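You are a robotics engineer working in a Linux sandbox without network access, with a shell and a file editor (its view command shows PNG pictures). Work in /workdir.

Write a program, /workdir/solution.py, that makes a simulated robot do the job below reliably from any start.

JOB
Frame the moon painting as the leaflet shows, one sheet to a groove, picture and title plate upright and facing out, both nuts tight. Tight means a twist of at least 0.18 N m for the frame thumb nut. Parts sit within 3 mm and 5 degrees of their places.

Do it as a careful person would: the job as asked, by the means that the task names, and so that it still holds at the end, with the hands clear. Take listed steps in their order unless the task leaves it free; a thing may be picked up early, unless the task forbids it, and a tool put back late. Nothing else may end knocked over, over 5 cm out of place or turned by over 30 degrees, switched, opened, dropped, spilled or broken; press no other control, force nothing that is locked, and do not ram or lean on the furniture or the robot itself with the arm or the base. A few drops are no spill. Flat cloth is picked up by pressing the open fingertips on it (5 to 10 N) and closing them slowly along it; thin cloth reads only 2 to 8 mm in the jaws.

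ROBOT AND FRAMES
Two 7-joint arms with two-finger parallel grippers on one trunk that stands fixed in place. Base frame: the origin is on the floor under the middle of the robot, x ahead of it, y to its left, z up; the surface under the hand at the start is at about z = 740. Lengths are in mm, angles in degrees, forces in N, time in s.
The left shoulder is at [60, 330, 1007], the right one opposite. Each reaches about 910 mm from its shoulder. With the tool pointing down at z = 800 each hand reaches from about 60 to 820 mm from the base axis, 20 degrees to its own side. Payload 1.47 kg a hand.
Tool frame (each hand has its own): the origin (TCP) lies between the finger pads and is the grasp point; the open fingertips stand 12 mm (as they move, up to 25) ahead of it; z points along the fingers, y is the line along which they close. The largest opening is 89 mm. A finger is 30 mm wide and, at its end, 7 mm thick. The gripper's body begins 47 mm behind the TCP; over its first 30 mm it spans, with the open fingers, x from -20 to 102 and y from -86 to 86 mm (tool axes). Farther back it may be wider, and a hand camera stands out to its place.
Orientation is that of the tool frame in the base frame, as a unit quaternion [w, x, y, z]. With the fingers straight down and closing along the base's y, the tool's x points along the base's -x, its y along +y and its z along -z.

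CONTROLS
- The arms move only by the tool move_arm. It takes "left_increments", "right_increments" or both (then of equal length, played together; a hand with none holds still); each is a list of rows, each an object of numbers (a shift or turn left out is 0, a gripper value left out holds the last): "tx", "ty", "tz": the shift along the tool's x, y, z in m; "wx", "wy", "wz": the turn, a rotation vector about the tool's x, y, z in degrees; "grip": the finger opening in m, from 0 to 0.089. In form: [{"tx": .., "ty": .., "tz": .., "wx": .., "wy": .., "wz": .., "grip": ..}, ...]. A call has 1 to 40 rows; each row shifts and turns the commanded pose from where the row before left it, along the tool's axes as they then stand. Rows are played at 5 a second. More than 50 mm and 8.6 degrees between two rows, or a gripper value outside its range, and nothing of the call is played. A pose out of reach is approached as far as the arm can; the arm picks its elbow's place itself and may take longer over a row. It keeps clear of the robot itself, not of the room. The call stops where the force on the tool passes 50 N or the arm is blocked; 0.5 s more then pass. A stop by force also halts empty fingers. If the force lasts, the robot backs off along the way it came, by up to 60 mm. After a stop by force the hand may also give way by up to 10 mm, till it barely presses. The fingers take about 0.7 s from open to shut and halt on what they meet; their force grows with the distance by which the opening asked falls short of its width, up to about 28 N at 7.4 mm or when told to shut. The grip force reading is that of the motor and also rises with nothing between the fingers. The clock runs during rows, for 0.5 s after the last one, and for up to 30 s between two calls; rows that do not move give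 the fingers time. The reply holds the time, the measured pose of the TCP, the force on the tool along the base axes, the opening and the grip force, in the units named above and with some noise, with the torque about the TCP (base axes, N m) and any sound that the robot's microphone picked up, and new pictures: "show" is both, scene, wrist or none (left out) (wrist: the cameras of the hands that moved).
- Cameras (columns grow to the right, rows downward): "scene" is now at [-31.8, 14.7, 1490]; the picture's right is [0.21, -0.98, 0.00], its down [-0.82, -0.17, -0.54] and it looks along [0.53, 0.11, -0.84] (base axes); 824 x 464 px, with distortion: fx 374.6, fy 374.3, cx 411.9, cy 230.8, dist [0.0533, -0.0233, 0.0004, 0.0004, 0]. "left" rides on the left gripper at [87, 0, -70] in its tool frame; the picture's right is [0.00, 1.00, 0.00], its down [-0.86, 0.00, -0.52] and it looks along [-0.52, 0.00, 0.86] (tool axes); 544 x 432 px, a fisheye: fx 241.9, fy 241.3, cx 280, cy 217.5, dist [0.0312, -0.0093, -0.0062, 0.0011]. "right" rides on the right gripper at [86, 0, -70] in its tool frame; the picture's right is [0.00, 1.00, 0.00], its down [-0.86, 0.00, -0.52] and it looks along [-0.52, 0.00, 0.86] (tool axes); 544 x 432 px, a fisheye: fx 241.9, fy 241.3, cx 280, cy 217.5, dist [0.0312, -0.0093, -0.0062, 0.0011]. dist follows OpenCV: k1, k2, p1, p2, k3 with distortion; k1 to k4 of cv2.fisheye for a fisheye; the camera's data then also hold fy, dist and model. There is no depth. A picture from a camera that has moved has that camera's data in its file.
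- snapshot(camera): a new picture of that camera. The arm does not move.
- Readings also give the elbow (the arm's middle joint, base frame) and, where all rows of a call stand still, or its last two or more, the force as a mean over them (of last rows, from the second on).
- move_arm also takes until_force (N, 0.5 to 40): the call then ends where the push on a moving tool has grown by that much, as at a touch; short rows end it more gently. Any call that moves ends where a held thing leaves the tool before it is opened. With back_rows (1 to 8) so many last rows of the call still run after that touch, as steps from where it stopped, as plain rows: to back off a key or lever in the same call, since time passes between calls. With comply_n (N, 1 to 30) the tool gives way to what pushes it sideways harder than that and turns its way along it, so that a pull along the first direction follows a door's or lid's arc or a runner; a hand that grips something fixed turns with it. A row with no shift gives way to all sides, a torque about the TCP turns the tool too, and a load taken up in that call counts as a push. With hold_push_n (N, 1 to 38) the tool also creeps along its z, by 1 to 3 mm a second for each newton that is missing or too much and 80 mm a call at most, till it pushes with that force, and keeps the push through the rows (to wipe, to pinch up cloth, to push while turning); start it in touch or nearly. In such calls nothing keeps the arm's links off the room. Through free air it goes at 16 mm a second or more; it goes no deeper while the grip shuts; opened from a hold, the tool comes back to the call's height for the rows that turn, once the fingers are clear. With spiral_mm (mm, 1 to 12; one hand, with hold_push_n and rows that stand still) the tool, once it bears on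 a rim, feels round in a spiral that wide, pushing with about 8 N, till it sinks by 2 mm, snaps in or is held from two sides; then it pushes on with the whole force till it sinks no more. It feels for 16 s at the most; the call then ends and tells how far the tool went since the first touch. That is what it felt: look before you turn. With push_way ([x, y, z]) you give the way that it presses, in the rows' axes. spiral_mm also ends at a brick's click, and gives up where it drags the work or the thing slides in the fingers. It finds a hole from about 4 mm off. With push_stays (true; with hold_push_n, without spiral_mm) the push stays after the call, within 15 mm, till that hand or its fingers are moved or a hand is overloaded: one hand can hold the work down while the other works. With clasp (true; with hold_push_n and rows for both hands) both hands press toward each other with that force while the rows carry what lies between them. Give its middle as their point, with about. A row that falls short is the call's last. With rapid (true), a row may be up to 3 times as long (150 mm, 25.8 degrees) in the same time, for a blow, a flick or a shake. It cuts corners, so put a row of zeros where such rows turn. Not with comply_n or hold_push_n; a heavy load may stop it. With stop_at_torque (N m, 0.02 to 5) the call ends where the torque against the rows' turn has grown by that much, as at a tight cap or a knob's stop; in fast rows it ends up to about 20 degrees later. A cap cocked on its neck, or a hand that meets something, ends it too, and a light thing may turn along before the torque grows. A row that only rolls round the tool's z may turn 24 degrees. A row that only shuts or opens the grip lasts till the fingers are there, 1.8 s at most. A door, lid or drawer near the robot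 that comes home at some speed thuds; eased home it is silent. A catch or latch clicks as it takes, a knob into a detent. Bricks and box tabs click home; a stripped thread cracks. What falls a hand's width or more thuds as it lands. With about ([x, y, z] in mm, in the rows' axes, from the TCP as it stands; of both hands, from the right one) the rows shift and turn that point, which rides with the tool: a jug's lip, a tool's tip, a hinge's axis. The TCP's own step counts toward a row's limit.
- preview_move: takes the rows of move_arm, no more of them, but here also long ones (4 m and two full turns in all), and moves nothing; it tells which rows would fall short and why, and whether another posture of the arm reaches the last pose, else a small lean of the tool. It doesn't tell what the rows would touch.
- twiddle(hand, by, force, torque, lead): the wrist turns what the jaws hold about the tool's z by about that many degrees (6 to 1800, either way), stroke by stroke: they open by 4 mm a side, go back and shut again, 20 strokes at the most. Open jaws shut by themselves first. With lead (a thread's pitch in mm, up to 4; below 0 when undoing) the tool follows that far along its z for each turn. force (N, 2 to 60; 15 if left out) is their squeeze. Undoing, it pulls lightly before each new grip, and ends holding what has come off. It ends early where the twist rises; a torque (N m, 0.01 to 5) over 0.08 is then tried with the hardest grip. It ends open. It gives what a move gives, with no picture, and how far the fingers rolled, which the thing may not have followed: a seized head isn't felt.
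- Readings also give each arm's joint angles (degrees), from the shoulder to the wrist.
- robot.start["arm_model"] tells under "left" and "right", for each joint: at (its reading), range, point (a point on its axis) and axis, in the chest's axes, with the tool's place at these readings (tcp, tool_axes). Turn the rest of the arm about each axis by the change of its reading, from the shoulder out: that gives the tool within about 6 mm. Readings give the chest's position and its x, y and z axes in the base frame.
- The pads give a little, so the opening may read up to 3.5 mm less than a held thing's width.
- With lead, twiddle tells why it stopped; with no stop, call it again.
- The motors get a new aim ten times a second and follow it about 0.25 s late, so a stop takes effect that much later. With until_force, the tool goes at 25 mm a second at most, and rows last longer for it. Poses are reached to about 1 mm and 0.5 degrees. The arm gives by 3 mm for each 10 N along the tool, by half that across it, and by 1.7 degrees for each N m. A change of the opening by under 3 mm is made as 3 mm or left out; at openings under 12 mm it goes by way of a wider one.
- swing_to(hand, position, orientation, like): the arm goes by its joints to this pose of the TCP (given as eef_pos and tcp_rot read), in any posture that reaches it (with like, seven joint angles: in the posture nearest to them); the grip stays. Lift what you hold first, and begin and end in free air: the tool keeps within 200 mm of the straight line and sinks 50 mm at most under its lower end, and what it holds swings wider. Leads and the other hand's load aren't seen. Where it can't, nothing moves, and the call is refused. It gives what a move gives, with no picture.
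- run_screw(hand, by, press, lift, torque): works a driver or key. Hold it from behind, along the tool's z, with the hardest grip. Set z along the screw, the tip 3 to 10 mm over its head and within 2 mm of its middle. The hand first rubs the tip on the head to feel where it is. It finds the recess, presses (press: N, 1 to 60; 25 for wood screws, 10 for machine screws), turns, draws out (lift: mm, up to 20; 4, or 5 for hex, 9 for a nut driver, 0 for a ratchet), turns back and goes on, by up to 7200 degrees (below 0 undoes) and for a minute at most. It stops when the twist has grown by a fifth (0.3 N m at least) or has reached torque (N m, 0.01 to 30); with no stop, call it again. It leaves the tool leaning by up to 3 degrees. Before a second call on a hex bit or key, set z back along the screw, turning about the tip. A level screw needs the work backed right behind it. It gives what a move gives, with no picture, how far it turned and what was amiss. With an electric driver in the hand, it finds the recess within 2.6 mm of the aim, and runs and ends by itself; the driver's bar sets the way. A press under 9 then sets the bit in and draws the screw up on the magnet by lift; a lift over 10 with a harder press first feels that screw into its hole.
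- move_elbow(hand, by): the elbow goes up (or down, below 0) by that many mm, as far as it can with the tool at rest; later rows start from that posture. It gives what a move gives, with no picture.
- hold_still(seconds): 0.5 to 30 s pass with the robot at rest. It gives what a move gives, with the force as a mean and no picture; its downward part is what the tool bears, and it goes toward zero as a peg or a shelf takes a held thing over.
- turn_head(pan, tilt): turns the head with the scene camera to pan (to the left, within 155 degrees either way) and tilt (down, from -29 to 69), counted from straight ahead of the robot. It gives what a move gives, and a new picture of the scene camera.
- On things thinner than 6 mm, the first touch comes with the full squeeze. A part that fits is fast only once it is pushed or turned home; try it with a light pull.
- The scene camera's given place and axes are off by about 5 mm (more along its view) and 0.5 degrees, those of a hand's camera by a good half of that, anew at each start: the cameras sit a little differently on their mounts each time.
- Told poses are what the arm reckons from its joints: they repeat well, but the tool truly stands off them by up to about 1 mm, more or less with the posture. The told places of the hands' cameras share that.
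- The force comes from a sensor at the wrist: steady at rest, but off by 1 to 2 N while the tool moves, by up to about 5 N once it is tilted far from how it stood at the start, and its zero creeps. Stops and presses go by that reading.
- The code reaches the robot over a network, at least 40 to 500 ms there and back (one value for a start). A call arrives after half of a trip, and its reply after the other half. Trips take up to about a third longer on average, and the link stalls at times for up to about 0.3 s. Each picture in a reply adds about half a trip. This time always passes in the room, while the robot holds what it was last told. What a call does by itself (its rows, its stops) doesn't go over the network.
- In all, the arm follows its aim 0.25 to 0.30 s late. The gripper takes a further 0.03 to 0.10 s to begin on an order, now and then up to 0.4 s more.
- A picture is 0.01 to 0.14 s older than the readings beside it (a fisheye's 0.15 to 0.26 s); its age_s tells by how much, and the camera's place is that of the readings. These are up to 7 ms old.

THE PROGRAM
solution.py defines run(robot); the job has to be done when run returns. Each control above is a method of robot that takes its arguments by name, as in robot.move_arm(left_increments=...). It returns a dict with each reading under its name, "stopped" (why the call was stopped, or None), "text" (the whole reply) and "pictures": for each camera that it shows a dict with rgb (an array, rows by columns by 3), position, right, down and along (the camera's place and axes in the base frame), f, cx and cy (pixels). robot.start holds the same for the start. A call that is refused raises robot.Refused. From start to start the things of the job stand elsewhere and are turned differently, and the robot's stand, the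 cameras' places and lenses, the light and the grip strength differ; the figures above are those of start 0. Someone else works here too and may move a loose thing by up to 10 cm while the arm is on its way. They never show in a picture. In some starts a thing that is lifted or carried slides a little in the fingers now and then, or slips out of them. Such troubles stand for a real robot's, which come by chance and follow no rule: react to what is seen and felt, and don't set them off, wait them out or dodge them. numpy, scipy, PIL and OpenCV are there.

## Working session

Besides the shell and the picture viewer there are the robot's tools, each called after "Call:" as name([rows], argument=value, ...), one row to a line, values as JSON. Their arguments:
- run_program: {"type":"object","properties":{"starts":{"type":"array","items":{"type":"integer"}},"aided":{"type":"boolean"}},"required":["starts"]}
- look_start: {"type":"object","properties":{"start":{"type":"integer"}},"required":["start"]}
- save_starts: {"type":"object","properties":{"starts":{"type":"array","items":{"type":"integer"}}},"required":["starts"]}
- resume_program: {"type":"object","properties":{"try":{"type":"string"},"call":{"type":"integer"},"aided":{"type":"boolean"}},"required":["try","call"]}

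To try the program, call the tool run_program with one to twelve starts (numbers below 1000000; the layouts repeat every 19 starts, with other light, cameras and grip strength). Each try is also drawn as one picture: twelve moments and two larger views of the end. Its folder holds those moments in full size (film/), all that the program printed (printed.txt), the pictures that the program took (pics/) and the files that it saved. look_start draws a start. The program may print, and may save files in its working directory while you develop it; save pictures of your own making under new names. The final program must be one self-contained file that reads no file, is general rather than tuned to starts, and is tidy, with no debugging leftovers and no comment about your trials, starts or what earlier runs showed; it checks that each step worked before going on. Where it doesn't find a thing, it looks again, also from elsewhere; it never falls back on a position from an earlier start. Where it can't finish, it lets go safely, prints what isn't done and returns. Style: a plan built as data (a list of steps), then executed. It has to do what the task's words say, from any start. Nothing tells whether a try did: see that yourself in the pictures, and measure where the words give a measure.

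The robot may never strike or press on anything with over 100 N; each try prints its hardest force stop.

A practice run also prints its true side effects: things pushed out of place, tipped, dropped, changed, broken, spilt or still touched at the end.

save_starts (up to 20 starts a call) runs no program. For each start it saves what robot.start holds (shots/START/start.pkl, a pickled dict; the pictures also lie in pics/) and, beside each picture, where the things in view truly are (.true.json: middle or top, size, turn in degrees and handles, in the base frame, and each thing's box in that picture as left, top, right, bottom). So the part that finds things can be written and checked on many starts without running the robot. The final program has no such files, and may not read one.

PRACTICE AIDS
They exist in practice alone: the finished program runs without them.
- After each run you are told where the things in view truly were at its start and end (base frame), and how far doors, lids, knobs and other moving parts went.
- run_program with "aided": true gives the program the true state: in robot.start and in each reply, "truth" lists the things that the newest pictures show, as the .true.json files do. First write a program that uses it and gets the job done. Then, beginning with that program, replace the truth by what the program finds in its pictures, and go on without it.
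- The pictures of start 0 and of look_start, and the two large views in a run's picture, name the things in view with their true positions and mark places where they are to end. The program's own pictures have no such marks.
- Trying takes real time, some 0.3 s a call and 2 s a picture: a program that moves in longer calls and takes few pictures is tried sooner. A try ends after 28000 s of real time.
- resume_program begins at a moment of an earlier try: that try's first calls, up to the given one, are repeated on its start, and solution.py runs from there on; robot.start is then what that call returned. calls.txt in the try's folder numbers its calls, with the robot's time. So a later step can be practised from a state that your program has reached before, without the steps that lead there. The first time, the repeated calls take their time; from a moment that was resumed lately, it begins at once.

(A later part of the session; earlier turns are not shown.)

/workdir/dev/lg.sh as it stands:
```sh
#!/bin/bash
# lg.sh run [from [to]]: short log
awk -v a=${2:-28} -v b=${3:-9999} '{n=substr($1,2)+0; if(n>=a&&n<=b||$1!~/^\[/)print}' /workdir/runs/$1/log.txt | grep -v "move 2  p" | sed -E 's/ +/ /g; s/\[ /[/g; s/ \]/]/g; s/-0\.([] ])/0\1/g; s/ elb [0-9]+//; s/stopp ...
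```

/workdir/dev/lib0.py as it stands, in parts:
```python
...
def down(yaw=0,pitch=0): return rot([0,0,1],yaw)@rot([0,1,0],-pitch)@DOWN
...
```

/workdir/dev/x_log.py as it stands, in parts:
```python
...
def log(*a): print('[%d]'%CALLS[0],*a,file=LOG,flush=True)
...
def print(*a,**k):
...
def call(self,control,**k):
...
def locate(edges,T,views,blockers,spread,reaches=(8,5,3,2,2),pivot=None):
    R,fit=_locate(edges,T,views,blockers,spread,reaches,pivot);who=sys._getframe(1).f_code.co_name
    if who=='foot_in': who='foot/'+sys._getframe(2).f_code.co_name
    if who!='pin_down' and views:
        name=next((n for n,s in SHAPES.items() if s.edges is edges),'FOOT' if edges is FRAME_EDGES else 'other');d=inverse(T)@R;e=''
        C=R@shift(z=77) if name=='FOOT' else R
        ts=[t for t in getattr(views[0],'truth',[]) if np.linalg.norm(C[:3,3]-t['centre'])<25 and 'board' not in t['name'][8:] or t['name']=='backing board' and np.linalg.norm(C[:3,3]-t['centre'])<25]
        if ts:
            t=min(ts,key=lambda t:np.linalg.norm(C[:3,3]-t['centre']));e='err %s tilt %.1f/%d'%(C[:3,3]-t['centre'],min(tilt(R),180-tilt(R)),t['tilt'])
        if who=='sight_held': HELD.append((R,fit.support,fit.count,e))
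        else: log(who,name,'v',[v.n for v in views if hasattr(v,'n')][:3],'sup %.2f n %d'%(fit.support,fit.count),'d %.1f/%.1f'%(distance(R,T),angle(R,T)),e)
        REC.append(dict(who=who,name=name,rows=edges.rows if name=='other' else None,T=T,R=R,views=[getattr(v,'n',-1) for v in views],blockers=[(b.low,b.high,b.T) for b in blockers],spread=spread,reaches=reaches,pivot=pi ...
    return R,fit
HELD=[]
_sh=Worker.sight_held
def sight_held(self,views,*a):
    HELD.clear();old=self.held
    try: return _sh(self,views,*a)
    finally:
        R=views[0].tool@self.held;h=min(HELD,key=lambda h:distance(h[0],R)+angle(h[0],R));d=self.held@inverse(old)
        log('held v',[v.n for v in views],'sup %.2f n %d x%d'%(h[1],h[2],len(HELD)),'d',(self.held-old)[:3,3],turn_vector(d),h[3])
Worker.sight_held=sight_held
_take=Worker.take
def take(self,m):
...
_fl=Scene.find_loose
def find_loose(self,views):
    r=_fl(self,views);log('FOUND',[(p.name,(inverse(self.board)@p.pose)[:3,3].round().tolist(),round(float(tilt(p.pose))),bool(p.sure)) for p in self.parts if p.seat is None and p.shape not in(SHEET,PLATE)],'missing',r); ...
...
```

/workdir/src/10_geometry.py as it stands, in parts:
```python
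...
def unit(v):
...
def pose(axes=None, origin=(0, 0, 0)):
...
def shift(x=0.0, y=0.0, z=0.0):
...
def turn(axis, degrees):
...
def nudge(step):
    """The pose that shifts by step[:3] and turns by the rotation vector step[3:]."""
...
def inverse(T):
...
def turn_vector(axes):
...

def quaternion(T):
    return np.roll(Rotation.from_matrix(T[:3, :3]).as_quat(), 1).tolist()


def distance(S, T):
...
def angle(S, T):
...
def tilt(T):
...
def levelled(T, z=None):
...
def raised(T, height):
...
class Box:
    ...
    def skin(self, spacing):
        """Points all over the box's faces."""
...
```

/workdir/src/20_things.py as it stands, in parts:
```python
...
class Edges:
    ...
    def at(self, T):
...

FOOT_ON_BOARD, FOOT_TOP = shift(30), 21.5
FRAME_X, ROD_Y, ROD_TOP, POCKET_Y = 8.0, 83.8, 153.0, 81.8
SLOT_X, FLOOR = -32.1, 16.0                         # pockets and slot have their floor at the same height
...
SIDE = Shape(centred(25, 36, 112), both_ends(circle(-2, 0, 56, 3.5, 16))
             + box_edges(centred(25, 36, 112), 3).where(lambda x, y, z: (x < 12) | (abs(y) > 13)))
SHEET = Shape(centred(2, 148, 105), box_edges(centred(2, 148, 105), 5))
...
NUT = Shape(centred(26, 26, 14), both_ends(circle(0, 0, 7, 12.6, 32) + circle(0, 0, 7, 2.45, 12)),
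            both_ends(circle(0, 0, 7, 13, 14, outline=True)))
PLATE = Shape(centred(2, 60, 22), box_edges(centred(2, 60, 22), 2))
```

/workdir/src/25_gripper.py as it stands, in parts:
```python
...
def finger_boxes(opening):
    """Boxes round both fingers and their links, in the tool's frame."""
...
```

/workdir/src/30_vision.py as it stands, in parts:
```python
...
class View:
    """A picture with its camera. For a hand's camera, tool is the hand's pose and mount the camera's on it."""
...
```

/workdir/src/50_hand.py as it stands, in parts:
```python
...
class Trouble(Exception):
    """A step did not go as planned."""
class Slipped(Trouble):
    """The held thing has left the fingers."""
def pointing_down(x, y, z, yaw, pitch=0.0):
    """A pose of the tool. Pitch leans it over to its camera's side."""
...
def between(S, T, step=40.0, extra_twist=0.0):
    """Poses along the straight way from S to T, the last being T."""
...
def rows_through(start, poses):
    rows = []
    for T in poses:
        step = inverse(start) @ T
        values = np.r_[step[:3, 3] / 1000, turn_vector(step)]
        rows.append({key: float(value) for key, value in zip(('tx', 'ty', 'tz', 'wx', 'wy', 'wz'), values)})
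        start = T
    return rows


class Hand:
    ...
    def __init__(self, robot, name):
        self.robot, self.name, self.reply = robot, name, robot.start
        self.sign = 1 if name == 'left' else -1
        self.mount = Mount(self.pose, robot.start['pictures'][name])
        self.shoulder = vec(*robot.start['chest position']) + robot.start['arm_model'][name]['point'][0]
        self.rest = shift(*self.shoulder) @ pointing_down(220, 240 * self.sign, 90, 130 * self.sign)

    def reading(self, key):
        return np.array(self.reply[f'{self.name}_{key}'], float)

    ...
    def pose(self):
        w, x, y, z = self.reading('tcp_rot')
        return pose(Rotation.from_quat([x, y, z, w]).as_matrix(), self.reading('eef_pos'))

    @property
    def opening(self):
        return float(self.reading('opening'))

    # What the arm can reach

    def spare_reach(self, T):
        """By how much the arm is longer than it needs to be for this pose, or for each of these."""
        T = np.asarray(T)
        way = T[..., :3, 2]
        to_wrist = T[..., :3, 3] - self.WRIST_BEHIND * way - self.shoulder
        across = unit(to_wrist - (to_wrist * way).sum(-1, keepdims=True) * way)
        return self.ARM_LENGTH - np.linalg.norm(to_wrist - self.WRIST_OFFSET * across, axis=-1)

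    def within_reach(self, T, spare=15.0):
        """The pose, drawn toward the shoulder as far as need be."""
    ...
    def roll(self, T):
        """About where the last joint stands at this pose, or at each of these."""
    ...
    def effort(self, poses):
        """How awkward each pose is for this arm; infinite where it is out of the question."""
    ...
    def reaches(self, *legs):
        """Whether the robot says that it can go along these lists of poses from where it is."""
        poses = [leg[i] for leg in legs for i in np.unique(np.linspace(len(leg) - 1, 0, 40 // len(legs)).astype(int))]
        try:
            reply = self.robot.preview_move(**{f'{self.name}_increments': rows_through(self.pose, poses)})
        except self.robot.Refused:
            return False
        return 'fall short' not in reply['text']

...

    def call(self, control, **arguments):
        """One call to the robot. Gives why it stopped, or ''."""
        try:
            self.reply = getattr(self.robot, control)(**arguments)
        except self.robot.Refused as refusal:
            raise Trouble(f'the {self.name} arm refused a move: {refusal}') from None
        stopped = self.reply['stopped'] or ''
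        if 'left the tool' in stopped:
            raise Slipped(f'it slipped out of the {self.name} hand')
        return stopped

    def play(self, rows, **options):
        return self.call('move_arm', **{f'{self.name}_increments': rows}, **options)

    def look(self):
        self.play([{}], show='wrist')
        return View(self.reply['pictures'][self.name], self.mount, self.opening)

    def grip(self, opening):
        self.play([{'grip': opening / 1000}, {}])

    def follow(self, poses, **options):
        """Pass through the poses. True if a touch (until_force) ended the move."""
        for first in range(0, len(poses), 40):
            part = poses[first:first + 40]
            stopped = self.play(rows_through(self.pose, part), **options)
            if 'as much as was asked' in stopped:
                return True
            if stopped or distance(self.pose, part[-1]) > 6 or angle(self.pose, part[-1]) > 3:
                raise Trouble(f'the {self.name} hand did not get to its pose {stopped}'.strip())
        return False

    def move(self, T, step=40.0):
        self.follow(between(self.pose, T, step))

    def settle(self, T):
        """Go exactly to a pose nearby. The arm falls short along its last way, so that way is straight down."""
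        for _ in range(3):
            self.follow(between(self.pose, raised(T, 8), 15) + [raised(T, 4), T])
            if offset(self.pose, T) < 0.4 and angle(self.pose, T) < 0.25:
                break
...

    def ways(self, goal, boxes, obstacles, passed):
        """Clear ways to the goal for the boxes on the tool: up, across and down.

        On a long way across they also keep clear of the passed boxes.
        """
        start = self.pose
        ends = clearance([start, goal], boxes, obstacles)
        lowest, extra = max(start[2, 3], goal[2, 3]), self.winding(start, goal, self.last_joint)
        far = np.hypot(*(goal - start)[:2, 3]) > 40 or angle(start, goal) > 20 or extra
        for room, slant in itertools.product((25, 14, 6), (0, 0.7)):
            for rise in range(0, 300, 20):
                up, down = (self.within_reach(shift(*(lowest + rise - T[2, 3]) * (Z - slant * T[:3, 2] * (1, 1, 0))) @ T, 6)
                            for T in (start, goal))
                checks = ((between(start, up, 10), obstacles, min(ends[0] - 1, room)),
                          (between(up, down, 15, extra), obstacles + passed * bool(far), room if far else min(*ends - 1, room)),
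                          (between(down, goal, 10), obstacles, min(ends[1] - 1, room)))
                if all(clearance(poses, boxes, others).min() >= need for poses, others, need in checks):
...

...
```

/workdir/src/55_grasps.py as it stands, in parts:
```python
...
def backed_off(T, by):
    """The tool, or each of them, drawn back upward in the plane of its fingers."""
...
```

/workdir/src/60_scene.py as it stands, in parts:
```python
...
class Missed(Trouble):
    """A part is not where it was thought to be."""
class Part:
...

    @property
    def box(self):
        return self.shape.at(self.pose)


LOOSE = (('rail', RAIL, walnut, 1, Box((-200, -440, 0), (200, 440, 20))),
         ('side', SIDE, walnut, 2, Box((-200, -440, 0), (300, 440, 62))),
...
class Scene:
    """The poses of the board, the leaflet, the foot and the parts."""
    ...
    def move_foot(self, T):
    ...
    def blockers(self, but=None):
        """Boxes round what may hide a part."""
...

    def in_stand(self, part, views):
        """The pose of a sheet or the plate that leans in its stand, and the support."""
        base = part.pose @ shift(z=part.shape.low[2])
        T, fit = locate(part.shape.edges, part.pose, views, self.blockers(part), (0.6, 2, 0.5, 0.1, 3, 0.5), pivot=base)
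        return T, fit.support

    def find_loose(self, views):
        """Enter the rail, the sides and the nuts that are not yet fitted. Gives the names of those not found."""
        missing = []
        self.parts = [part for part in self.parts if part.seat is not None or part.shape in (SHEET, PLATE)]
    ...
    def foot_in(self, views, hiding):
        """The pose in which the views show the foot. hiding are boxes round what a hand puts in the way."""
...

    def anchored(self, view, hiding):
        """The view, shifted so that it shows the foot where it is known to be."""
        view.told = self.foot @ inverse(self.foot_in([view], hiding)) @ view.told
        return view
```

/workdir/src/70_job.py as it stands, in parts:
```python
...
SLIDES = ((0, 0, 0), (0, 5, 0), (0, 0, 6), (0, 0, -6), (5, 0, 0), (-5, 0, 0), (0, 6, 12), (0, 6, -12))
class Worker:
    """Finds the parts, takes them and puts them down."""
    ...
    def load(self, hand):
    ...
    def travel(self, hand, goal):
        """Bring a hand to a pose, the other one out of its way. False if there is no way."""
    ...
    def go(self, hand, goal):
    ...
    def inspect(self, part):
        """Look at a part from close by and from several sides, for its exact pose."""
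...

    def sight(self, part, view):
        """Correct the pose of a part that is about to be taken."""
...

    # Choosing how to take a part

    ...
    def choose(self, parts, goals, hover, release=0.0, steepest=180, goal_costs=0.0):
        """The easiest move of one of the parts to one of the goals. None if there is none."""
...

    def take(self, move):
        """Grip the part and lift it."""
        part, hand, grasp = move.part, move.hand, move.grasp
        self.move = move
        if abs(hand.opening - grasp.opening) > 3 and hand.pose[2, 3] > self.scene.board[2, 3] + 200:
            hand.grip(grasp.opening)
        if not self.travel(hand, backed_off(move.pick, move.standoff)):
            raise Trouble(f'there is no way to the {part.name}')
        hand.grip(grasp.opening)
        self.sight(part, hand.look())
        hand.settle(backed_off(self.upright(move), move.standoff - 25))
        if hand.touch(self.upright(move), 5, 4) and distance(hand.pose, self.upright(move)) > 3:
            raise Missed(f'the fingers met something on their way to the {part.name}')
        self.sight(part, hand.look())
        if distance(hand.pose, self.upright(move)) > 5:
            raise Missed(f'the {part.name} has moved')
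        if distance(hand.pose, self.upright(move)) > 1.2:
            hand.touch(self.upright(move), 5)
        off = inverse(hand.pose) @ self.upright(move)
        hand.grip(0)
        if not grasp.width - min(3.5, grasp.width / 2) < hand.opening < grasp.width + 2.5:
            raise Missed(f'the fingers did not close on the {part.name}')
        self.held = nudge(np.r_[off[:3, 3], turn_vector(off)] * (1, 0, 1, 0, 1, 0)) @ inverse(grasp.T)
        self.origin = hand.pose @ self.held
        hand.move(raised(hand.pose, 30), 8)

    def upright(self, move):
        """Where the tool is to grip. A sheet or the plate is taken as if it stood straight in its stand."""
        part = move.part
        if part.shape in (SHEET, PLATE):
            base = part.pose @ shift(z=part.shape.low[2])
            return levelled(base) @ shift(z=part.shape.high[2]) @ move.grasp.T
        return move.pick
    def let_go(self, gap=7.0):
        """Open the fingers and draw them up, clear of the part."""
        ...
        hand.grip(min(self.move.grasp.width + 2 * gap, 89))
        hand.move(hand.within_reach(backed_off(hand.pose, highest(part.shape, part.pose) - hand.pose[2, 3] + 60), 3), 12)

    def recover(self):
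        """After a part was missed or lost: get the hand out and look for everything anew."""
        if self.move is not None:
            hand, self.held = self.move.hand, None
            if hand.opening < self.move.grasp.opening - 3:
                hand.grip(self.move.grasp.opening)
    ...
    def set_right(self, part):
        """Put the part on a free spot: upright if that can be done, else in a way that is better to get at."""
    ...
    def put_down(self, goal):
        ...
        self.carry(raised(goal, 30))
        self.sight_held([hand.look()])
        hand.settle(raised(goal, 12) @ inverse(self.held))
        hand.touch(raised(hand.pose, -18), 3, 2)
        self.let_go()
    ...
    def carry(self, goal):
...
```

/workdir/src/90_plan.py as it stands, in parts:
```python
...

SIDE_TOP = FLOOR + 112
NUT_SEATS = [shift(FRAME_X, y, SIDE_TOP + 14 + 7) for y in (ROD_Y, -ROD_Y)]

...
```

```bash
cd /workdir && W=170 dev/lg.sh 026_start9 28 200 | head -150
```

```text
[32] sight SIDE v [12] sup 0.93 n 122 d [0. -0.7 0.1] [0. 0 0.2] err [0.2 -0.6 -0.4] tilt 0.0/0
[36] t108 l move 12 until_=5 p [396.1 352.1 857.7] F [-0.2 0. 0.1] T [0.0, -0.03, 0.0] op 60.1 
[37] sight SIDE v [13] sup 0.88 n 122 d [-0.1 0 0.8] [0 0 -0.2] err [0. -0.6 0.3] tilt 0.1/0
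[46] foot/line_up FOOT v [14] sup 0.96 n 222 d [0.3 0.3 -0.6] [0 -0.1 -0.1] err [0.4 -0.5 -1.1] tilt 0.1/0
[47] foot/anchored FOOT v [15] sup 0.97 n 252 d [0.2 -1.4 -0.7] [0. 0 0.1] err [0.7 -1.9 -1.1] tilt 0.0/0
[47] sight_held SIDE v [14, 15] sup 0.92 n 180 d [0.3 -0.4 0.2] [0.1 0.1 0.] err [0.2 0. 0.1] tilt 0.3/0
[48] t135 l move 40 until_=3.5 p [532. 216.1 1000.4] F [-0.3 0. 0.2] T [0.02, -0.01, 0.0] op 35.9 row 9: TOUCH 
[49] t148 l move 3 hold_p=6 spiral=2.5 p [531. 216.9 927.5] F [0.3 0.8 -0.8] T [0.05, -0.04, -0.01] op 35.9 
[50] t149 l move 20 until_=3.5 p [532.6 216.8 926.9] F [-0.7 0.8 -0.8] T [0.04, -0.01, -0.01] op 35.9 row 3: TOUCH 
[51] t154 l move 20 until_=10 p [531.5 215.9 873.7] F [-0.7 1.3 5.1] T [-0.08, -0.03, -0.02] op 35.9 
[55] check SIDE v [16] sup 0.94 n 106 d [-1.3 -0.4 0.6] [0.1 -0.2 -0.1] err [0. -0.5 -0.5] tilt 0.3/0
[55] TAKE side right pitch -15 w 36 cost 0.0 at [130.2 -117.4 56.1] tilt 0 to [37.7 -81.1 71.4] cpu 15
[61] sight SIDE v [18] sup 0.88 n 122 d [-0.5 -0.2 0.1] [0. 0 0.2] err [0.8 -2.1 -0.3] tilt 0.1/0
[64] t184 r move 12 until_=5 p [611.8 14.4 857.7] F [-0.2 0.3 0.] T [-0.04, -0.04, 0.0] op 60.1 
[65] sight SIDE v [19] sup 0.92 n 122 d [-0.4 0.2 0.4] [0. 0 0.3] err [0.4 -1.9 0.1] tilt 0.1/0
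[74] foot/line_up FOOT v [20] sup 0.98 n 173 d [-0.6 -1.8 0.2] [0 0.1 0.2] err [0. -1.3 -0.3] tilt 0.1/0
[75] foot/anchored FOOT v [21] sup 1.00 n 214 d [0.4 1.2 -0.6] [-0.1 0. 0.1] err [0.4 0. -1.1] tilt 0.1/0
[75] sight_held SIDE v [20, 21] sup 0.88 n 171 d [-1. -1.4 -0.1] [0.1 -0.1 0.] err [0.8 -2.5 -0.1] tilt 0.3/1
[76] t209 r move 40 until_=3.5 p [525. 49. 1000.4] F [0.2 0.7 0.] T [-0.02, -0.07, -0.01] op 35.9 row 8: TOUCH 
[77] t219 r move 3 hold_p=6 spiral=2.5 p [524.7 49.8 919.9] F [-0.2 0.6 -0.3] T [-0.08, -0.01, 0.01] op 35.9 
[78] t222 r move 17 until_=3.5 p [524.5 49.3 885.8] F [0. 1.3 -0.7] T [-0.07, 0.01, 0.0] op 35.9 row 14: TOUCH 
[79] t224 r move 5 until_=10 p [524.8 49.5 873.8] F [-2.1 0.1 2.1] T [-0.09, -0.11, 0.0] op 35.9 
[83] check SIDE v [22] sup 0.98 n 105 d [0.2 0 0.3] [0 -0.1 -0.1] err [0.6 -1.4 0.] tilt 0.1/0
[83] TAKE backing board left pitch 0 w 2 cost 0.0 at [57.1 291.2 56.2] tilt 3 to [47.3 -1.2 74.1] cpu 15
[88] in_stand SHEET v [24] sup 0.99 n 79 d [-1.4 0.2 -0.1] [0 -1.3 -0.2] err [0.3 -0.3 -0.3] tilt 4.6/4
[92] t250 l move 8 until_=5 p [563.7 424. 872.7] F [0.2 -0.3 -0.1] T [0.05, 0.03, 0.0] op 28.3 
[93] in_stand SHEET v [25] sup 0.96 n 79 d [0. 0. 0.] [0 -0.1 0] err [0.3 -0.3 -0.3] tilt 4.7/4
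[102] foot/line_up FOOT v [26] sup 0.96 n 185 d [0.5 0.3 -0.1] [0. 0 0] err [0.4 -1.1 -0.5] tilt 0.0/0
[103] foot/anchored FOOT v [27] sup 0.98 n 181 d [0.3 -0.8 -0.7] [0 0. 0.2] err [0.7 -1.8 -1.1] tilt 0.0/0
[103] sight_held SHEET v [26, 27] sup 0.88 n 170 d [0.1 -0.3 1.4] [0.2 0.1 0] err [-0.4 -1. 0.9] tilt 0.3/0
[104] t273 l move 34 until_=3.5 p [539. 132.9 996.7] F [0.2 0. 1.] T [0.03, 0.04, 0.0] op 2.3 row 6: TOUCH 
[109] foot/line_up FOOT v [28] sup 0.96 n 185 d [-0.1 -0.3 -0.1] [0. 0 0.1] err [0.2 -1.4 -0.5] tilt 0.0/0
[110] foot/anchored FOOT v [29] sup 0.98 n 180 d [0.4 -0.6 -0.7] [0 0. 0.2] err [0.7 -1.9 -1.1] tilt 0.0/0
[110] sight_held SHEET v [28, 29] sup 0.88 n 168 d [0. -0.2 0.3] [-0.2 0. 0] err [-0.3 -1.4 1.] tilt 0.4/0
[111] t287 l move 33 until_=3.5 p [537.7 131.9 905.2] F [0.4 -0.3 -0.2] T [0.05, 0.05, 0.0] op 2.3 
[115] check SHEET v [30] sup 1.00 n 51 d [0.5 0 0.] [0. 0.1 -0.1] err [0.5 -0.1 -0.5] tilt 0.1/0
[115] TAKE painting left pitch -20 w 2 cost 0.0 at [-44.4 -290.3 56.4] tilt 0 to [41. -1.2 74.] cpu 16
[120] in_stand SHEET v [32] sup 0.51 n 58 d [-0.9 0. 0.] [0. -0.9 0.2] err [-0.7 -1.8 -0.1] tilt 0.4/5
[123] t309 l move 8 until_=5 p [432.2 -148.8 871.3] F [0.6 -0.6 0.7] T [0.12, 0.08, -0.02] op 27.9 
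[124] in_stand SHEET v [33] sup 0.49 n 48 d [-0.1 0. 0] [0. -0.1 0.] err [-0.8 -1.8 -0.1] tilt 0.5/5
[133] foot/line_up FOOT v [34] sup 0.94 n 157 d [0 0.2 0.2] [0 0 -0.1] err [0.2 -1.1 -0.3] tilt 0.0/0
[134] foot/anchored FOOT v [35] sup 0.97 n 145 d [0.5 -1. -0.7] [0. 0. 0.2] err [0.7 -2.1 -1.2] tilt 0.0/0
[134] sight_held SHEET v [34, 35] sup 0.78 n 148 d [0.1 0.9 1.2] [0 0.1 0] err [0.1 -1.9 0.6] tilt 0.1/0
[135] t332 l move 32 until_=3.5 p [532.1 134.9 995.2] F [0.5 -0.3 1.5] T [0.05, 0.09, -0.04] op 2.3 row 6: TOUCH 
[139] foot/line_up FOOT v [36] sup 0.96 n 157 d [0.3 0.1 0.1] [0 0 0.1] err [0.5 -1. -0.3] tilt 0.0/0
[140] foot/anchored FOOT v [37] sup 0.99 n 145 d [0.3 -1.2 -0.8] [0. 0 0.2] err [0.8 -2.2 -1.2] tilt 0.0/0
[140] sight_held SHEET v [36, 37] sup 0.80 n 146 d [0. 0.1 0.3] [-0.3 0.1 0] err [0.3 -0.9 0.5] tilt 0.3/0
[141] t345 l move 32 until_=3.5 p [531.7 135.5 909.6] F [0.6 -0.6 0.3] T [0.12, 0.08, -0.03] op 2.3 
[145] check SHEET v [38] sup 1.00 n 55 d [0.5 0 0.] [0. 0.2 0.1] err [0.3 -0.5 -0.3] tilt 0.1/0
[145] TAKE mount left pitch 0 w 2 cost 0.0 at [-44.5 291.2 56.3] tilt 0 to [34.7 -0.9 74.1] cpu 16
[150] in_stand SHEET v [40] sup 0.36 n 100 d [-0.2 0. 0.] [0 -0.1 0.] err [0. 0.2 -0.1] tilt 0.1/5
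[154] t368 l move 8 until_=5 p [458.8 428.3 871.9] F [0.3 -0.5 -0.1] T [0.08, 0.04, 0.0] op 27.9 
[155] in_stand SHEET v [41] sup 0.43 n 78 d [0 -0.5 0] [0. 0 0.2] err [0 -0.3 -0.1] tilt 0.1/5
[164] foot/line_up FOOT v [42] sup 0.95 n 185 d [-0.4 0.1 0.1] [0 0 0] err [0. -0.9 -0.4] tilt 0.1/0
[165] foot/anchored FOOT v [43] sup 0.96 n 146 d [0.1 -0.9 -0.5] [0 0 0.1] err [0.2 -1.9 -1.] tilt 0.0/0
[165] sight_held SHEET v [42, 43] sup 0.81 n 164 d [0.1 -0.1 1.] [0. 0.1 0.] err [-0.4 -1.4 0.3] tilt 0.1/0
[166] t397 l move 34 until_=3.5 p [525. 133.5 904.9] F [-0.1 -0.5 0.] T [0.07, -0.01, 0.0] op 2.3 
[170] check SHEET v [44] sup 1.00 n 51 d [0.7 0 0.] [0. 0.3 0] err [0.4 -0.1 -0.3] tilt 0.3/0
[170] TAKE pane left pitch -20 w 2 cost 0.0 at [62.4 -290.3 56.8] tilt 3 to [27.8 -0.8 74.1] cpu 16
[175] in_stand SHEET v [46] sup 0.64 n 79 d [1. 0.3 -0.1] [0 1. 0] err [0.9 -1.3 0.3] tilt 3.7/4
[179] t420 l move 8 until_=5 p [537.4 -153.3 872.6] F [0.4 -0.8 0.7] T [0.14, 0.06, -0.02] op 27.9 
[180] in_stand SHEET v [47] sup 0.64 n 69 d [0.1 0.1 0.] [0. 0.1 0] err [1. -1.3 0.3] tilt 3.8/4
[187] foot/line_up FOOT v [48] sup 0.95 n 150 d [0.2 0.1 0.4] [0. 0 0] err [0.3 -0.9 0] tilt 0.0/0
[188] foot/anchored FOOT v [49] sup 0.97 n 146 d [0.5 -0.7 -0.8] [0. 0. 0.1] err [0.8 -1.6 -1.3] tilt 0.0/0
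[188] sight_held SHEET v [48, 49] sup 0.65 n 147 d [0.3 1.3 -0.2] [1. 0 0] err [-0.3 -0.5 -0.3] tilt 1.1/0
[188] sight_held SHEET v [48, 49] sup 0.54 n 148 d [0.3 1.2 0.2] [0.7 0 0] err [-0.4 -2.5 -4.5] tilt 0.8/0
[188] sight_held SHEET v [48, 49] sup 0.48 n 151 d [0.2 0.2 -0.3] [0.4 0 0] err [-0.6 -6.9 -0.2] tilt 5.7/0
[188] sight_held SHEET v [48, 49] sup 0.60 n 145 d [0.1 -1.2 0.] [-0.8 0 0] err [-0.2 2.1 0.4] tilt 5.2/0
[188] sight_held SHEET v [48, 49] sup 0.53 n 148 d [0.3 1.2 -0.2] [0.6 0 0] err [-0.5 -5.4 1.5] tilt 0.7/0
[188] sight_held SHEET v [48, 49] sup 0.67 n 146 d [0.2 -0.5 -0.6] [-0.9 0. 0.] err [-0.2 2.3 -2.4] tilt 1.0/0
[188] sight_held SHEET v [48, 49] sup 0.33 n 160 d [0.2 -0.7 0.1] [-0.4 0 0] err [-0.9 -15.1 -4.8] tilt 12.5/0
[188] sight_held SHEET v [48, 49] sup 0.42 n 146 d [0.2 -0.1 0.1] [0. 0 0] err [0 6.3 -4.2] tilt 12.0/0
[192] foot/line_up FOOT v [50] sup 0.93 n 147 d [0.2 -0.6 0.2] [0 0 0.] err [0.5 -1.5 -0.2] tilt 0.0/0
[193] foot/anchored FOOT v [51] sup 0.96 n 147 d [0.2 -0.1 -0.7] [0. 0. 0.1] err [0.8 -1.6 -1.2] tilt 0.0/0
[193] sight_held SHEET v [50, 51] sup 0.63 n 145 d [0.2 1.2 1.] [0.6 0 0] err [0.7 0.1 1.1] tilt 0.5/1
[193] sight_held SHEET v [50, 51] sup 0.61 n 149 d [0.2 1.2 0.] [0.6 0 0] err [0.6 -1.8 -4.5] tilt 0.6/1
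[193] sight_held SHEET v [50, 51] sup 0.52 n 150 d [0.2 1.2 0.1] [0.6 0. 0] err [0.5 -5.2 0.2] tilt 5.5/1
[193] sight_held SHEET v [50, 51] sup 0.56 n 144 d [0. -1.2 0] [-0.9 0 0] err [0.8 2.9 0.5] tilt 5.0/1
[193] sight_held SHEET v [50, 51] sup 0.55 n 148 d [0.2 1.2 -0.2] [0.3 0 0] err [0.5 -4.6 1.7] tilt 0.2/1
[193] sight_held SHEET v [50, 51] sup 0.63 n 146 d [0. -1.1 -0.6] [-1.1 0 0] err [0.7 2.4 -2.4] tilt 1.2/1
[193] sight_held SHEET v [50, 51] sup 0.38 n 155 d [0.3 3.4 -1.2] [1. 0. 0] err [0.3 -10.4 -6.] tilt 11.1/1
[193] sight_held SHEET v [50, 51] sup 0.41 n 144 d [0. -0.2 0.] [-0.1 0 0] err [1. 6.9 -4.] tilt 11.8/1
[194] t447 l move 33 until_=3.5 p [518.5 135.3 994.8] F [0.2 -0.6 1.2] T [0.09, 0.04, -0.02] op 2.3 row 7: TOUCH 
[199] foot/line_up FOOT v [52] sup 0.99 n 145 d [-0.2 0.2 0.3] [0 0. 0.1] err [0.4 -1.3 -0.2] tilt 0.0/0
[200] foot/anchored FOOT v [53] sup 0.96 n 146 d [0.5 -0.4 -0.7] [0. 0. -0.1] err [0.8 -1.7 -1.2] tilt 0.0/0
[200] sight_held SHEET v [52, 53] sup 0.65 n 146 d [-0.1 -1.2 -0.9] [-0.5 0 0] err [0.1 -1.2 0] tilt 0.5/2
[200] sight_held SHEET v [52, 53] sup 0.63 n 147 d [0.1 0.4 0.3] [0.4 0. 0] err [0.2 -1.4 -3.5] tilt 0.4/2
[200] sight_held SHEET v [52, 53] sup 0.51 n 150 d [0. 1. -0.1] [0.6 0 0] err [0 -4.2 0.8] tilt 5.5/2
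[200] sight_held SHEET v [52, 53] sup 0.56 n 144 d [0 -1.1 -0.2] [-0.9 0 0] err [0.4 4.1 1.2] tilt 5.0/2
[200] sight_held SHEET v [52, 53] sup 0.61 n 148 d [0.1 2. 0.2] [0.3 0 0] err [0.1 -2.6 2.9] tilt 0.2/2
[200] sight_held SHEET v [52, 53] sup 0.55 n 147 d [0 -0.6 0.] [-0.6 0 0] err [0.4 4.1 -1.] tilt 0.7/2
[200] sight_held SHEET v [52, 53] sup 0.45 n 155 d [0.2 2.9 -0.9] [0.6 0. 0] err [-0.2 -9.6 -5.1] tilt 11.5/2
[200] sight_held SHEET v [52, 53] sup 0.44 n 143 d [0 0.1 -0.3] [0.3 0 0] err [0.5 8.1 -3.4] tilt 12.2/2
```

```bash
cd /workdir && python3 - <<'EOF'
import re
p='src/10_geometry.py';s=open(p).read()
s=s.replace('''def quaternion(T):''','''def step_of(T):
    """The shift and the rotation vector of a pose."""
    return np.r_[T[:3, 3], turn_vector(T)]


def quaternion(T):''')
open(p,'w').write(s)

p='src/50_hand.py';s=open(p).read()
s=s.replace('''        step = inverse(start) @ T
        values = np.r_[step[:3, 3] / 1000, turn_vector(step)]
''','''        values = step_of(inverse(start) @ T) / (1000, 1000, 1000, 1, 1, 1)
''')
s=s.replace('''130 * self.sign)

    def reading''','''130 * self.sign)
        self.aim, self.trust = self.pose, 1     # the commanded pose, and the number of readings it rests on

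    def reading''')
s=s.replace("rows_through(self.pose, poses)})","rows_through(self.aim, poses)})")
a=s.index("    def call(self, control");b=s.index("    def ways(self")
s=s[:a]+'''    def call(self, control, **arguments):
        """One call to the robot. Gives why it stopped, or ''."""
        try:
            self.reply = getattr(self.robot, control)(**arguments)
        except self.robot.Refused as refusal:
            raise Trouble(f'the {self.name} arm refused a move: {refusal}') from None
        self.aim, self.trust = self.pose, 1
        stopped = self.reply['stopped'] or ''
        if 'left the tool' in stopped:
            raise Slipped(f'it slipped out of the {self.name} hand')
        return stopped

    def play(self, rows, **options):
        return self.call('move_arm', **{f'{self.name}_increments': rows}, **options)

    def stay(self, rows, **options):
        """Play rows that leave the commanded pose as it is."""
        known = self.aim, self.trust
        if not self.play(rows, **options):
            self.aim, self.trust = known

    def look(self):
        self.stay([{}], show='wrist')
        return View(self.reply['pictures'][self.name], self.mount, self.opening)

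    def grip(self, opening):
        self.stay([{'grip': opening / 1000}, {}])

    def follow(self, poses, **options):
        """Pass through the poses. True if a touch (until_force) ended the move."""
        for first in range(0, len(poses), 40):
            start, trust, part = self.aim, self.trust, poses[first:first + 40]
            stopped = self.play(rows_through(start, part), **options)
            if "on the row's line" in stopped:
                near, way = min(part, key=lambda T: distance(T, self.pose)), unit((part[-1] - start)[:3, 3])
                self.aim, self.trust = shift(*way * (way @ (self.pose - near)[:3, 3])) @ near, trust
            if 'as much as was asked' in stopped:
                return True
            if stopped or distance(self.pose, part[-1]) > 6 or angle(self.pose, part[-1]) > 3:
                raise Trouble(f'the {self.name} hand did not get to its pose {stopped}'.strip())
            if distance(self.pose, part[-1]) < 2.5 and angle(self.pose, part[-1]) < 1:
                self.trust = min(trust + 1, 6)
                self.aim = part[-1] @ nudge(step_of(inverse(part[-1]) @ self.pose) / self.trust)
        return False

    def move(self, T, step=40.0):
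        self.follow(between(self.aim, T, step))

    def settle(self, T):
        """Go exactly to a pose nearby. The arm falls short along its last way, so that way is straight down."""
        self.follow(between(self.aim, raised(T, 8), 15) + [raised(T, 4), T])

    def touch(self, T, force, step=2.5):
        """Go toward T until something pushes back with the force. True if it did."""
        return self.follow(between(self.aim, T, step), until_force=force)

'''+s[b:]
s=s.replace("        start = self.pose\n        ends =","        start = self.aim\n        ends =")
open(p,'w').write(s)

p='src/60_scene.py';s=open(p).read()
a=s.index("    def in_stand(self");b=s.index("    def find_loose(self")
s=s[:a]+'''    def in_stand(self, part, views):
        """The pose of a sheet or the plate that leans in its stand, and the support."""
        base = levelled(part.pose @ shift(z=part.shape.low[2]))
        fits = [locate(part.shape.edges, base @ turn(Y, leaning) @ shift(z=part.shape.high[2]), views, self.blockers(part),
                       (0.8, 2, 0.7, 0.1, 3, 0.5), pivot=base) for leaning in (-4.5, 0, 4.5)]
        T, fit = max(fits, key=lambda entry: entry[1].support)
        return T, fit.support

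'''+s[b:]
a=s.index("\n    def anchored(self")
s=s[:a]+'\n\n'
open(p,'w').write(s)

p='src/70_job.py';s=open(p).read()
a=s.index("    def sight(self, part");b=s.index("    # Choosing how to take a part")
s=s[:a]+'''    def sight(self, part, views):
        """Correct the pose of a part that is about to be taken."""
        scene = self.scene
        if part.shape in (SHEET, PLATE):
            T, support = scene.in_stand(part, views)
        else:
            spread = (3, 3, 0.7, 0.1, 0.1, 4) if tilt(part.pose) < 3 else (1.5, 1.5, 1.5, 2, 2, 2)
            T, fit = locate(part.shape.edges, part.pose, views[-1:], scene.blockers(part), spread, (10, 7, 4, 3, 2, 2))
            support = fit.support * (fit.count >= 15)
        if support < (0.3 if part.shape in (SHEET, PLATE) else 0.5):
            raise Missed(f'the {part.name} is not where it was')
        part.pose = T

    def sight_held(self, view):
        """Correct the held part's pose in the fingers."""
        tool, shape = view.tool, self.move.part.shape
        pivot, hiding = tool @ shift(z=15), self.scene.blockers(self.move.part)
        spread = (0.01, 1.5, 0.01, 0.4, 0.01, 0.4) if shape is SHEET else (2, 1, 1.5, 0.2, 1.5, 0.2)
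        best = (0.0, None)
        for x, z, by in SLIDES[:1] if shape is SHEET else SLIDES:
            start = pivot @ nudge((x, 0, z, 0, by, 0)) @ inverse(pivot) @ tool @ self.held
            T, fit = locate(shape.edges, start, [view], hiding, spread, (10, 7, 4, 3, 2, 2), pivot)
            if fit.support > best[0] + 0.05:
                best = (fit.support, T)
            if best[0] > 0.7:
                break
        if best[0] > 0.4:
            self.held = inverse(tool) @ best[1]

'''+s[b:]
a=s.index("    def take(self, move");b=s.index("    def upright(self")
s=s[:a]+'''    def take(self, move):
        """Grip the part and lift it."""
        part, hand, grasp = move.part, move.hand, move.grasp
        self.move, views = move, []
        if abs(hand.opening - grasp.opening) > 3 and hand.pose[2, 3] > self.scene.board[2, 3] + 200:
            hand.grip(grasp.opening)
        for aside in (-60, 0) if part.shape is SHEET else (0,):
            over = shift(*aside * self.scene.board[:3, 0]) @ backed_off(move.pick, move.standoff)
            if not self.travel(hand, hand.within_reach(over, 5)):
                raise Trouble(f'there is no way to the {part.name}')
            if abs(hand.opening - grasp.opening) > 3:
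                hand.grip(grasp.opening)
            views.append(hand.look())
        self.sight(part, views)
        hand.settle(backed_off(self.upright(move), move.standoff - 25))
        if hand.touch(self.upright(move), 5, 4) and distance(hand.pose, self.upright(move)) > 3:
            raise Missed(f'the fingers met something on their way to the {part.name}')
        if part.shape is not SHEET:
            self.sight(part, [hand.look()])
        if distance(hand.pose, self.upright(move)) > 5:
            raise Missed(f'the {part.name} has moved')
        if distance(hand.pose, self.upright(move)) > 1.5:
            hand.touch(self.upright(move), 5)
        off = step_of(inverse(hand.pose) @ self.upright(move))
        hand.grip(0)
        if not grasp.width - min(3.5, grasp.width / 2) < hand.opening < grasp.width + 2.5:
            raise Missed(f'the fingers did not close on the {part.name}')
        self.held = nudge(off * (1, 0, 1, 0, 1, 0)) @ inverse(grasp.T)
        self.origin = hand.pose @ self.held
        hand.move(raised(hand.aim, 30), 8)

'''+s[b:]
s=s.replace("hand.within_reach(backed_off(hand.pose, highest","hand.within_reach(backed_off(hand.aim, highest")
s=s.replace('''        """After a part was missed or lost: get the hand out and look for everything anew."""
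        if self.move is not None:
            hand, self.held = self.move.hand, None
''','''        """After a mishap: put back what is still held, get the hand out and look for everything anew."""
        if self.held is not None and self.move.hand.opening > self.move.grasp.width / 2:
            self.put_down(self.origin)
        if self.move is not None:
            hand, self.held = self.move.hand, None
''')
s=s.replace("self.sight_held([hand.look()])","self.sight_held(hand.look())")
s=s.replace("hand.touch(raised(hand.pose, -18), 3, 2)","hand.touch(raised(hand.aim, -18), 3, 2)")
open(p,'w').write(s)
EOF
cat > src/80_steps.py <<'EOF'
# ---------------------------------------------------------------- the steps

# Shifts of the aim from one try to the next, across the frame and along it.
RETRIES = ((0, 0), (0, 0), (0.9, 0), (-0.9, 0), (0, 1.2), (0, -1.2), (1.5, 0), (-1.5, 0))


class Step:
    """A step of the plan. attempt() gives True once the step is done."""

    def carry_out(self, worker):
        for _ in range(8):
            try:
                if self.attempt(worker):
                    return
            except Trouble as trouble:
                print(f'{self.title}: {trouble}; looking again.')
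                worker.recover()
        raise Trouble('too many attempts')


class Insert(Step):
    """Lower a part onto its seat on the foot.

    hover is the height over the seat at which it is lined up, and release that at which it is let go.
    """

    def __init__(self, title, name, seat, hover, release=0.0, turns=(0,)):
        self.title, self.name, self.seat = title, name, seat
        self.hover, self.release, self.turns = hover, release, turns

    def attempt(self, worker):
        scene = worker.scene
        parts = scene.free(self.name)
        for part in parts:
            if not part.sure:
                worker.inspect(part)
        goals = np.array([scene.foot @ self.seat @ turn(Z, yaw) for yaw in self.turns])
        steepest = {NUT: 30, SIDE: 45}.get(parts[0].shape, 90)
        move = worker.choose(parts, goals, self.hover, self.release + 10 * (parts[0].shape is SHEET), steepest)
        if move is None:
            if parts[0].shape in (SHEET, PLATE):
                raise Trouble(f'the {self.name} is out of reach')
            worker.set_right(parts[0])
            return False
        seat = inverse(scene.foot) @ move.goal
        worker.take(move)
        worker.carry(raised(move.goal, self.hover))
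        felt = 0.0
        for x, y in RETRIES:
            self.line_up(worker, seat)
            free = move.hand.wrench
            if self.lower(worker, shift(x, y * (felt == 0) + felt) @ seat):
                break
            if move.part.shape is SHEET:
                felt -= np.clip(self.bearing_point(worker, free) / 45, -1.5, 1.5)
        else:
            raise Trouble(f'the {self.name} does not go in')
        worker.let_go(6 if move.part.shape is SHEET else 7)
        move.part.seat = seat
        scene.move_foot(scene.foot)
        self.check(worker)
        return True

    def check(self, worker):
        scene, hand, part = worker.scene, worker.move.hand, worker.move.part
        view = hand.look()
        scene.move_foot(scene.foot_in([view], []))
        locate(part.shape.edges, raised(part.pose, 6 * (part.shape is NUT)), [view], scene.blockers(part), (2, 2, 2, 1, 1, 1))

    def line_up(self, worker, seat):
        """Bring the held part over its seat, by pictures that show both."""
        scene, hand = worker.scene, worker.move.hand
        for tried in range(4):
            wanted = raised(scene.foot @ seat, self.hover) @ inverse(worker.held)
            if tried and distance(hand.aim, wanted) < 2.5 and angle(hand.aim, wanted) < 1:
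                return
            if self.height(worker, seat) < self.hover - 3:
                hand.move(raised(hand.aim, self.hover - self.height(worker, seat)), 8)
            hand.settle(wanted)
            view = hand.look()
            scene.move_foot(scene.foot_in([view], [box.at(hand.pose) for box in worker.load(hand)]))
            worker.sight_held(view)

    def height(self, worker, seat):
        """How far the held part is above its seat."""
        return (worker.move.hand.pose @ worker.held - worker.scene.foot @ seat)[2, 3]

    def lower(self, worker, seat):
        """Lower the held part to where it can be let go. False if it is stopped before that."""
        hand, shape, release = worker.move.hand, worker.move.part.shape, self.release
        goal, force = worker.scene.foot @ seat @ inverse(worker.held), 3.5
        if shape is SHEET:
            tips = min(box.at(inverse(worker.held)).skin(50)[:, 2].min() for box in finger_boxes(14))
            release = SHEET.high[2] - tips + 2
        for _ in range(4):
            heights = np.arange(release - 2.5 * (shape is not SHEET), self.height(worker, seat), 3)[::-1]
            hand.follow([raised(goal, height) for height in heights], until_force=force)
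            bottom = (inverse(worker.scene.foot) @ hand.pose @ worker.held)[2, 3] + shape.low[2]
            if self.height(worker, seat) - release < 2.5:
                return True
            if shape is PLATE or shape is SHEET and bottom > SIDE_TOP - 8:
                break
            if bottom > ROD_TOP - 14:
                hand.play([{}] * 3, hold_push_n=6, spiral_mm=2.5, push_way=list(-hand.pose[2, :3]))
                goal = shift(*0.6 * (hand.pose @ worker.held - goal @ worker.held)[:2, 3]) @ goal
            elif force == 10:
                break
            force = 10
        return False

    def bearing_point(self, worker, free):
        """Where along the frame the held part bears on it. free is the wrench without any touch."""
        hand = worker.move.hand
        for _ in range(5):
            hand.follow([raised(hand.aim, -0.7)] * 2)
            if (push := hand.wrench - free)[2] > 1.6:
                return 1000 * push[3:] @ worker.scene.foot[:3, 0] / push[2] + \
                    (inverse(worker.scene.foot) @ hand.pose)[1, 3]
        return 0.0


class Tighten(Step):
    """Screw down the nut that sits on a rod."""

    def __init__(self, title, seat):
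        self.title, self.seat = title, seat

    def attempt(self, worker):
        scene = worker.scene
        nut = min((part for part in scene.parts if part.seat is not None), key=lambda part: distance(part.seat, self.seat))
        height = 6.0
        for _ in range(8):
            poses = np.array([scene.foot @ self.seat @ pointing_down(0, 0, height + 20.5, yaw) for yaw in range(0, 360, 15)])
            costs = np.array([hand.effort(raised(poses, 35)) + np.abs(hand.roll(poses)) / 90 for hand in worker.hands])
            number, yaw = np.unravel_index(costs.argmin(), costs.shape)
            hand, goal = worker.hands[number], poses[yaw]
            if not worker.travel(hand, raised(goal, 35)):
                raise Trouble('the nut is out of reach')
            hand.grip(44)
            hand.settle(raised(goal, 25))
            T, fit = locate(NUT.edges, raised(nut.pose, height), [hand.look()], [], (2, 2, 1, 0.1, 0.1, 1))
            goal[:2, 3] = T[:2, 3]
            hand.follow([raised(goal, height) for height in range(21, -1, -3)], until_force=5)
            stopped = hand.call('twiddle', hand=hand.name, by=1300, force=15, torque=0.25, lead=1.0)
            height = max(height + hand.pose[2, 3] - goal[2, 3], 0)
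            log('twiddle', hand.reply['text'].split('\n')[0], round(height, 1))
            hand.grip(44)
            hand.move(raised(hand.aim, 35))
            if 'rose to the torque' in stopped:
                break
        locate(NUT.edges, nut.pose, [hand.look()], [], (2, 2, 2, 0.1, 0.1, 1))
        return True


EOF
python3 - <<'EOF'
p='/workdir/src/50_hand.py';s=open(p).read()
s=s.replace('''    # What the arm can reach
''','''    @property
    def wrench(self):
        return np.r_[self.reading('contact_force'), self.reading('wrist_torque')]

    # What the arm can reach
''')
open(p,'w').write(s)
p='/workdir/src/20_things.py';s=open(p).read()
s=s.replace("FOOT_ON_BOARD, FOOT_TOP = shift(30), 21.5","FOOT_ON_BOARD, FOOT_TOP, SIDE_TOP = shift(30), 21.5, 128.0")
open(p,'w').write(s)
p='/workdir/src/90_plan.py';s=open(p).read()
s=s.replace("SIDE_TOP = FLOOR + 112\n","")
open(p,'w').write(s)

p='/workdir/dev/x_log.py';s=open(p).read()
s=s.replace("        if who=='sight_held': HELD.append","        if who=='in_stand' or sys._getframe(2).f_code.co_name=='in_stand': STAND.append((R,fit.support,fit.count,e))\n        elif who=='sight_held': HELD.append")
s=s.replace("'d %.1f/%.1f'%(distance(R,T),angle(R,T)),e)","'d',(R-T)[:3,3],'%.1f'%angle(R,T),e)")
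a=s.index("def sight_held(self,views");b=s.index("_take=Worker.take")
s=s[:a]+'''def sight_held(self,view,*a):
    HELD.clear();old=self.held
    try: return _sh(self,view,*a)
    finally:
        R=view.tool@self.held;h=min(HELD,key=lambda h:distance(h[0],R)+angle(h[0],R));d=self.held@inverse(old)
        log('held v',view.n,'sup %.2f n %d x%d'%(h[1],h[2],len(HELD)),'d',(self.held-old)[:3,3],turn_vector(d),h[3])
Worker.sight_held=sight_held
STAND=[]
_is=Scene.in_stand
def in_stand(self,part,views):
    STAND.clear();T,s=_is(self,part,views);h=max(STAND,key=lambda h:h[1])
    log('stand',part.name,[v.n for v in views][:3],'sup',[round(h[1],2) for h in STAND],'d',(T-part.pose)[:3,3],h[3]);return T,s
Scene.in_stand=in_stand
_bp=Insert.bearing_point
def bearing_point(self,w,free):
    r=_bp(self,w,free);log('BEARS %.0f'%r,(w.move.hand.wrench-free).round(2).tolist());return r
Insert.bearing_point=bearing_point
_lo=Insert.lower
def lower(self,w,seat):
    r=_lo(self,w,seat);h=w.move.hand;log('LOWER',self.name,r,'aim',(seat-self.seat)[:2,3],'at',(inverse(w.scene.foot)@h.pose@w.held-self.seat)[:3,3],'turn',turn_vector(h.pose@w.held@inverse(w.scene.foot@seat)));return r
Insert.lower=lower
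'''+s[b:]
s=s.replace("ts=[t for t in getattr(views[0],'truth',[])","ts=[t for t in getattr(views[-1],'truth',[])")
open(p,'w').write(s)
EOF
dev/build.sh dev/x_log.py
```

```text
1693 solution.py
```

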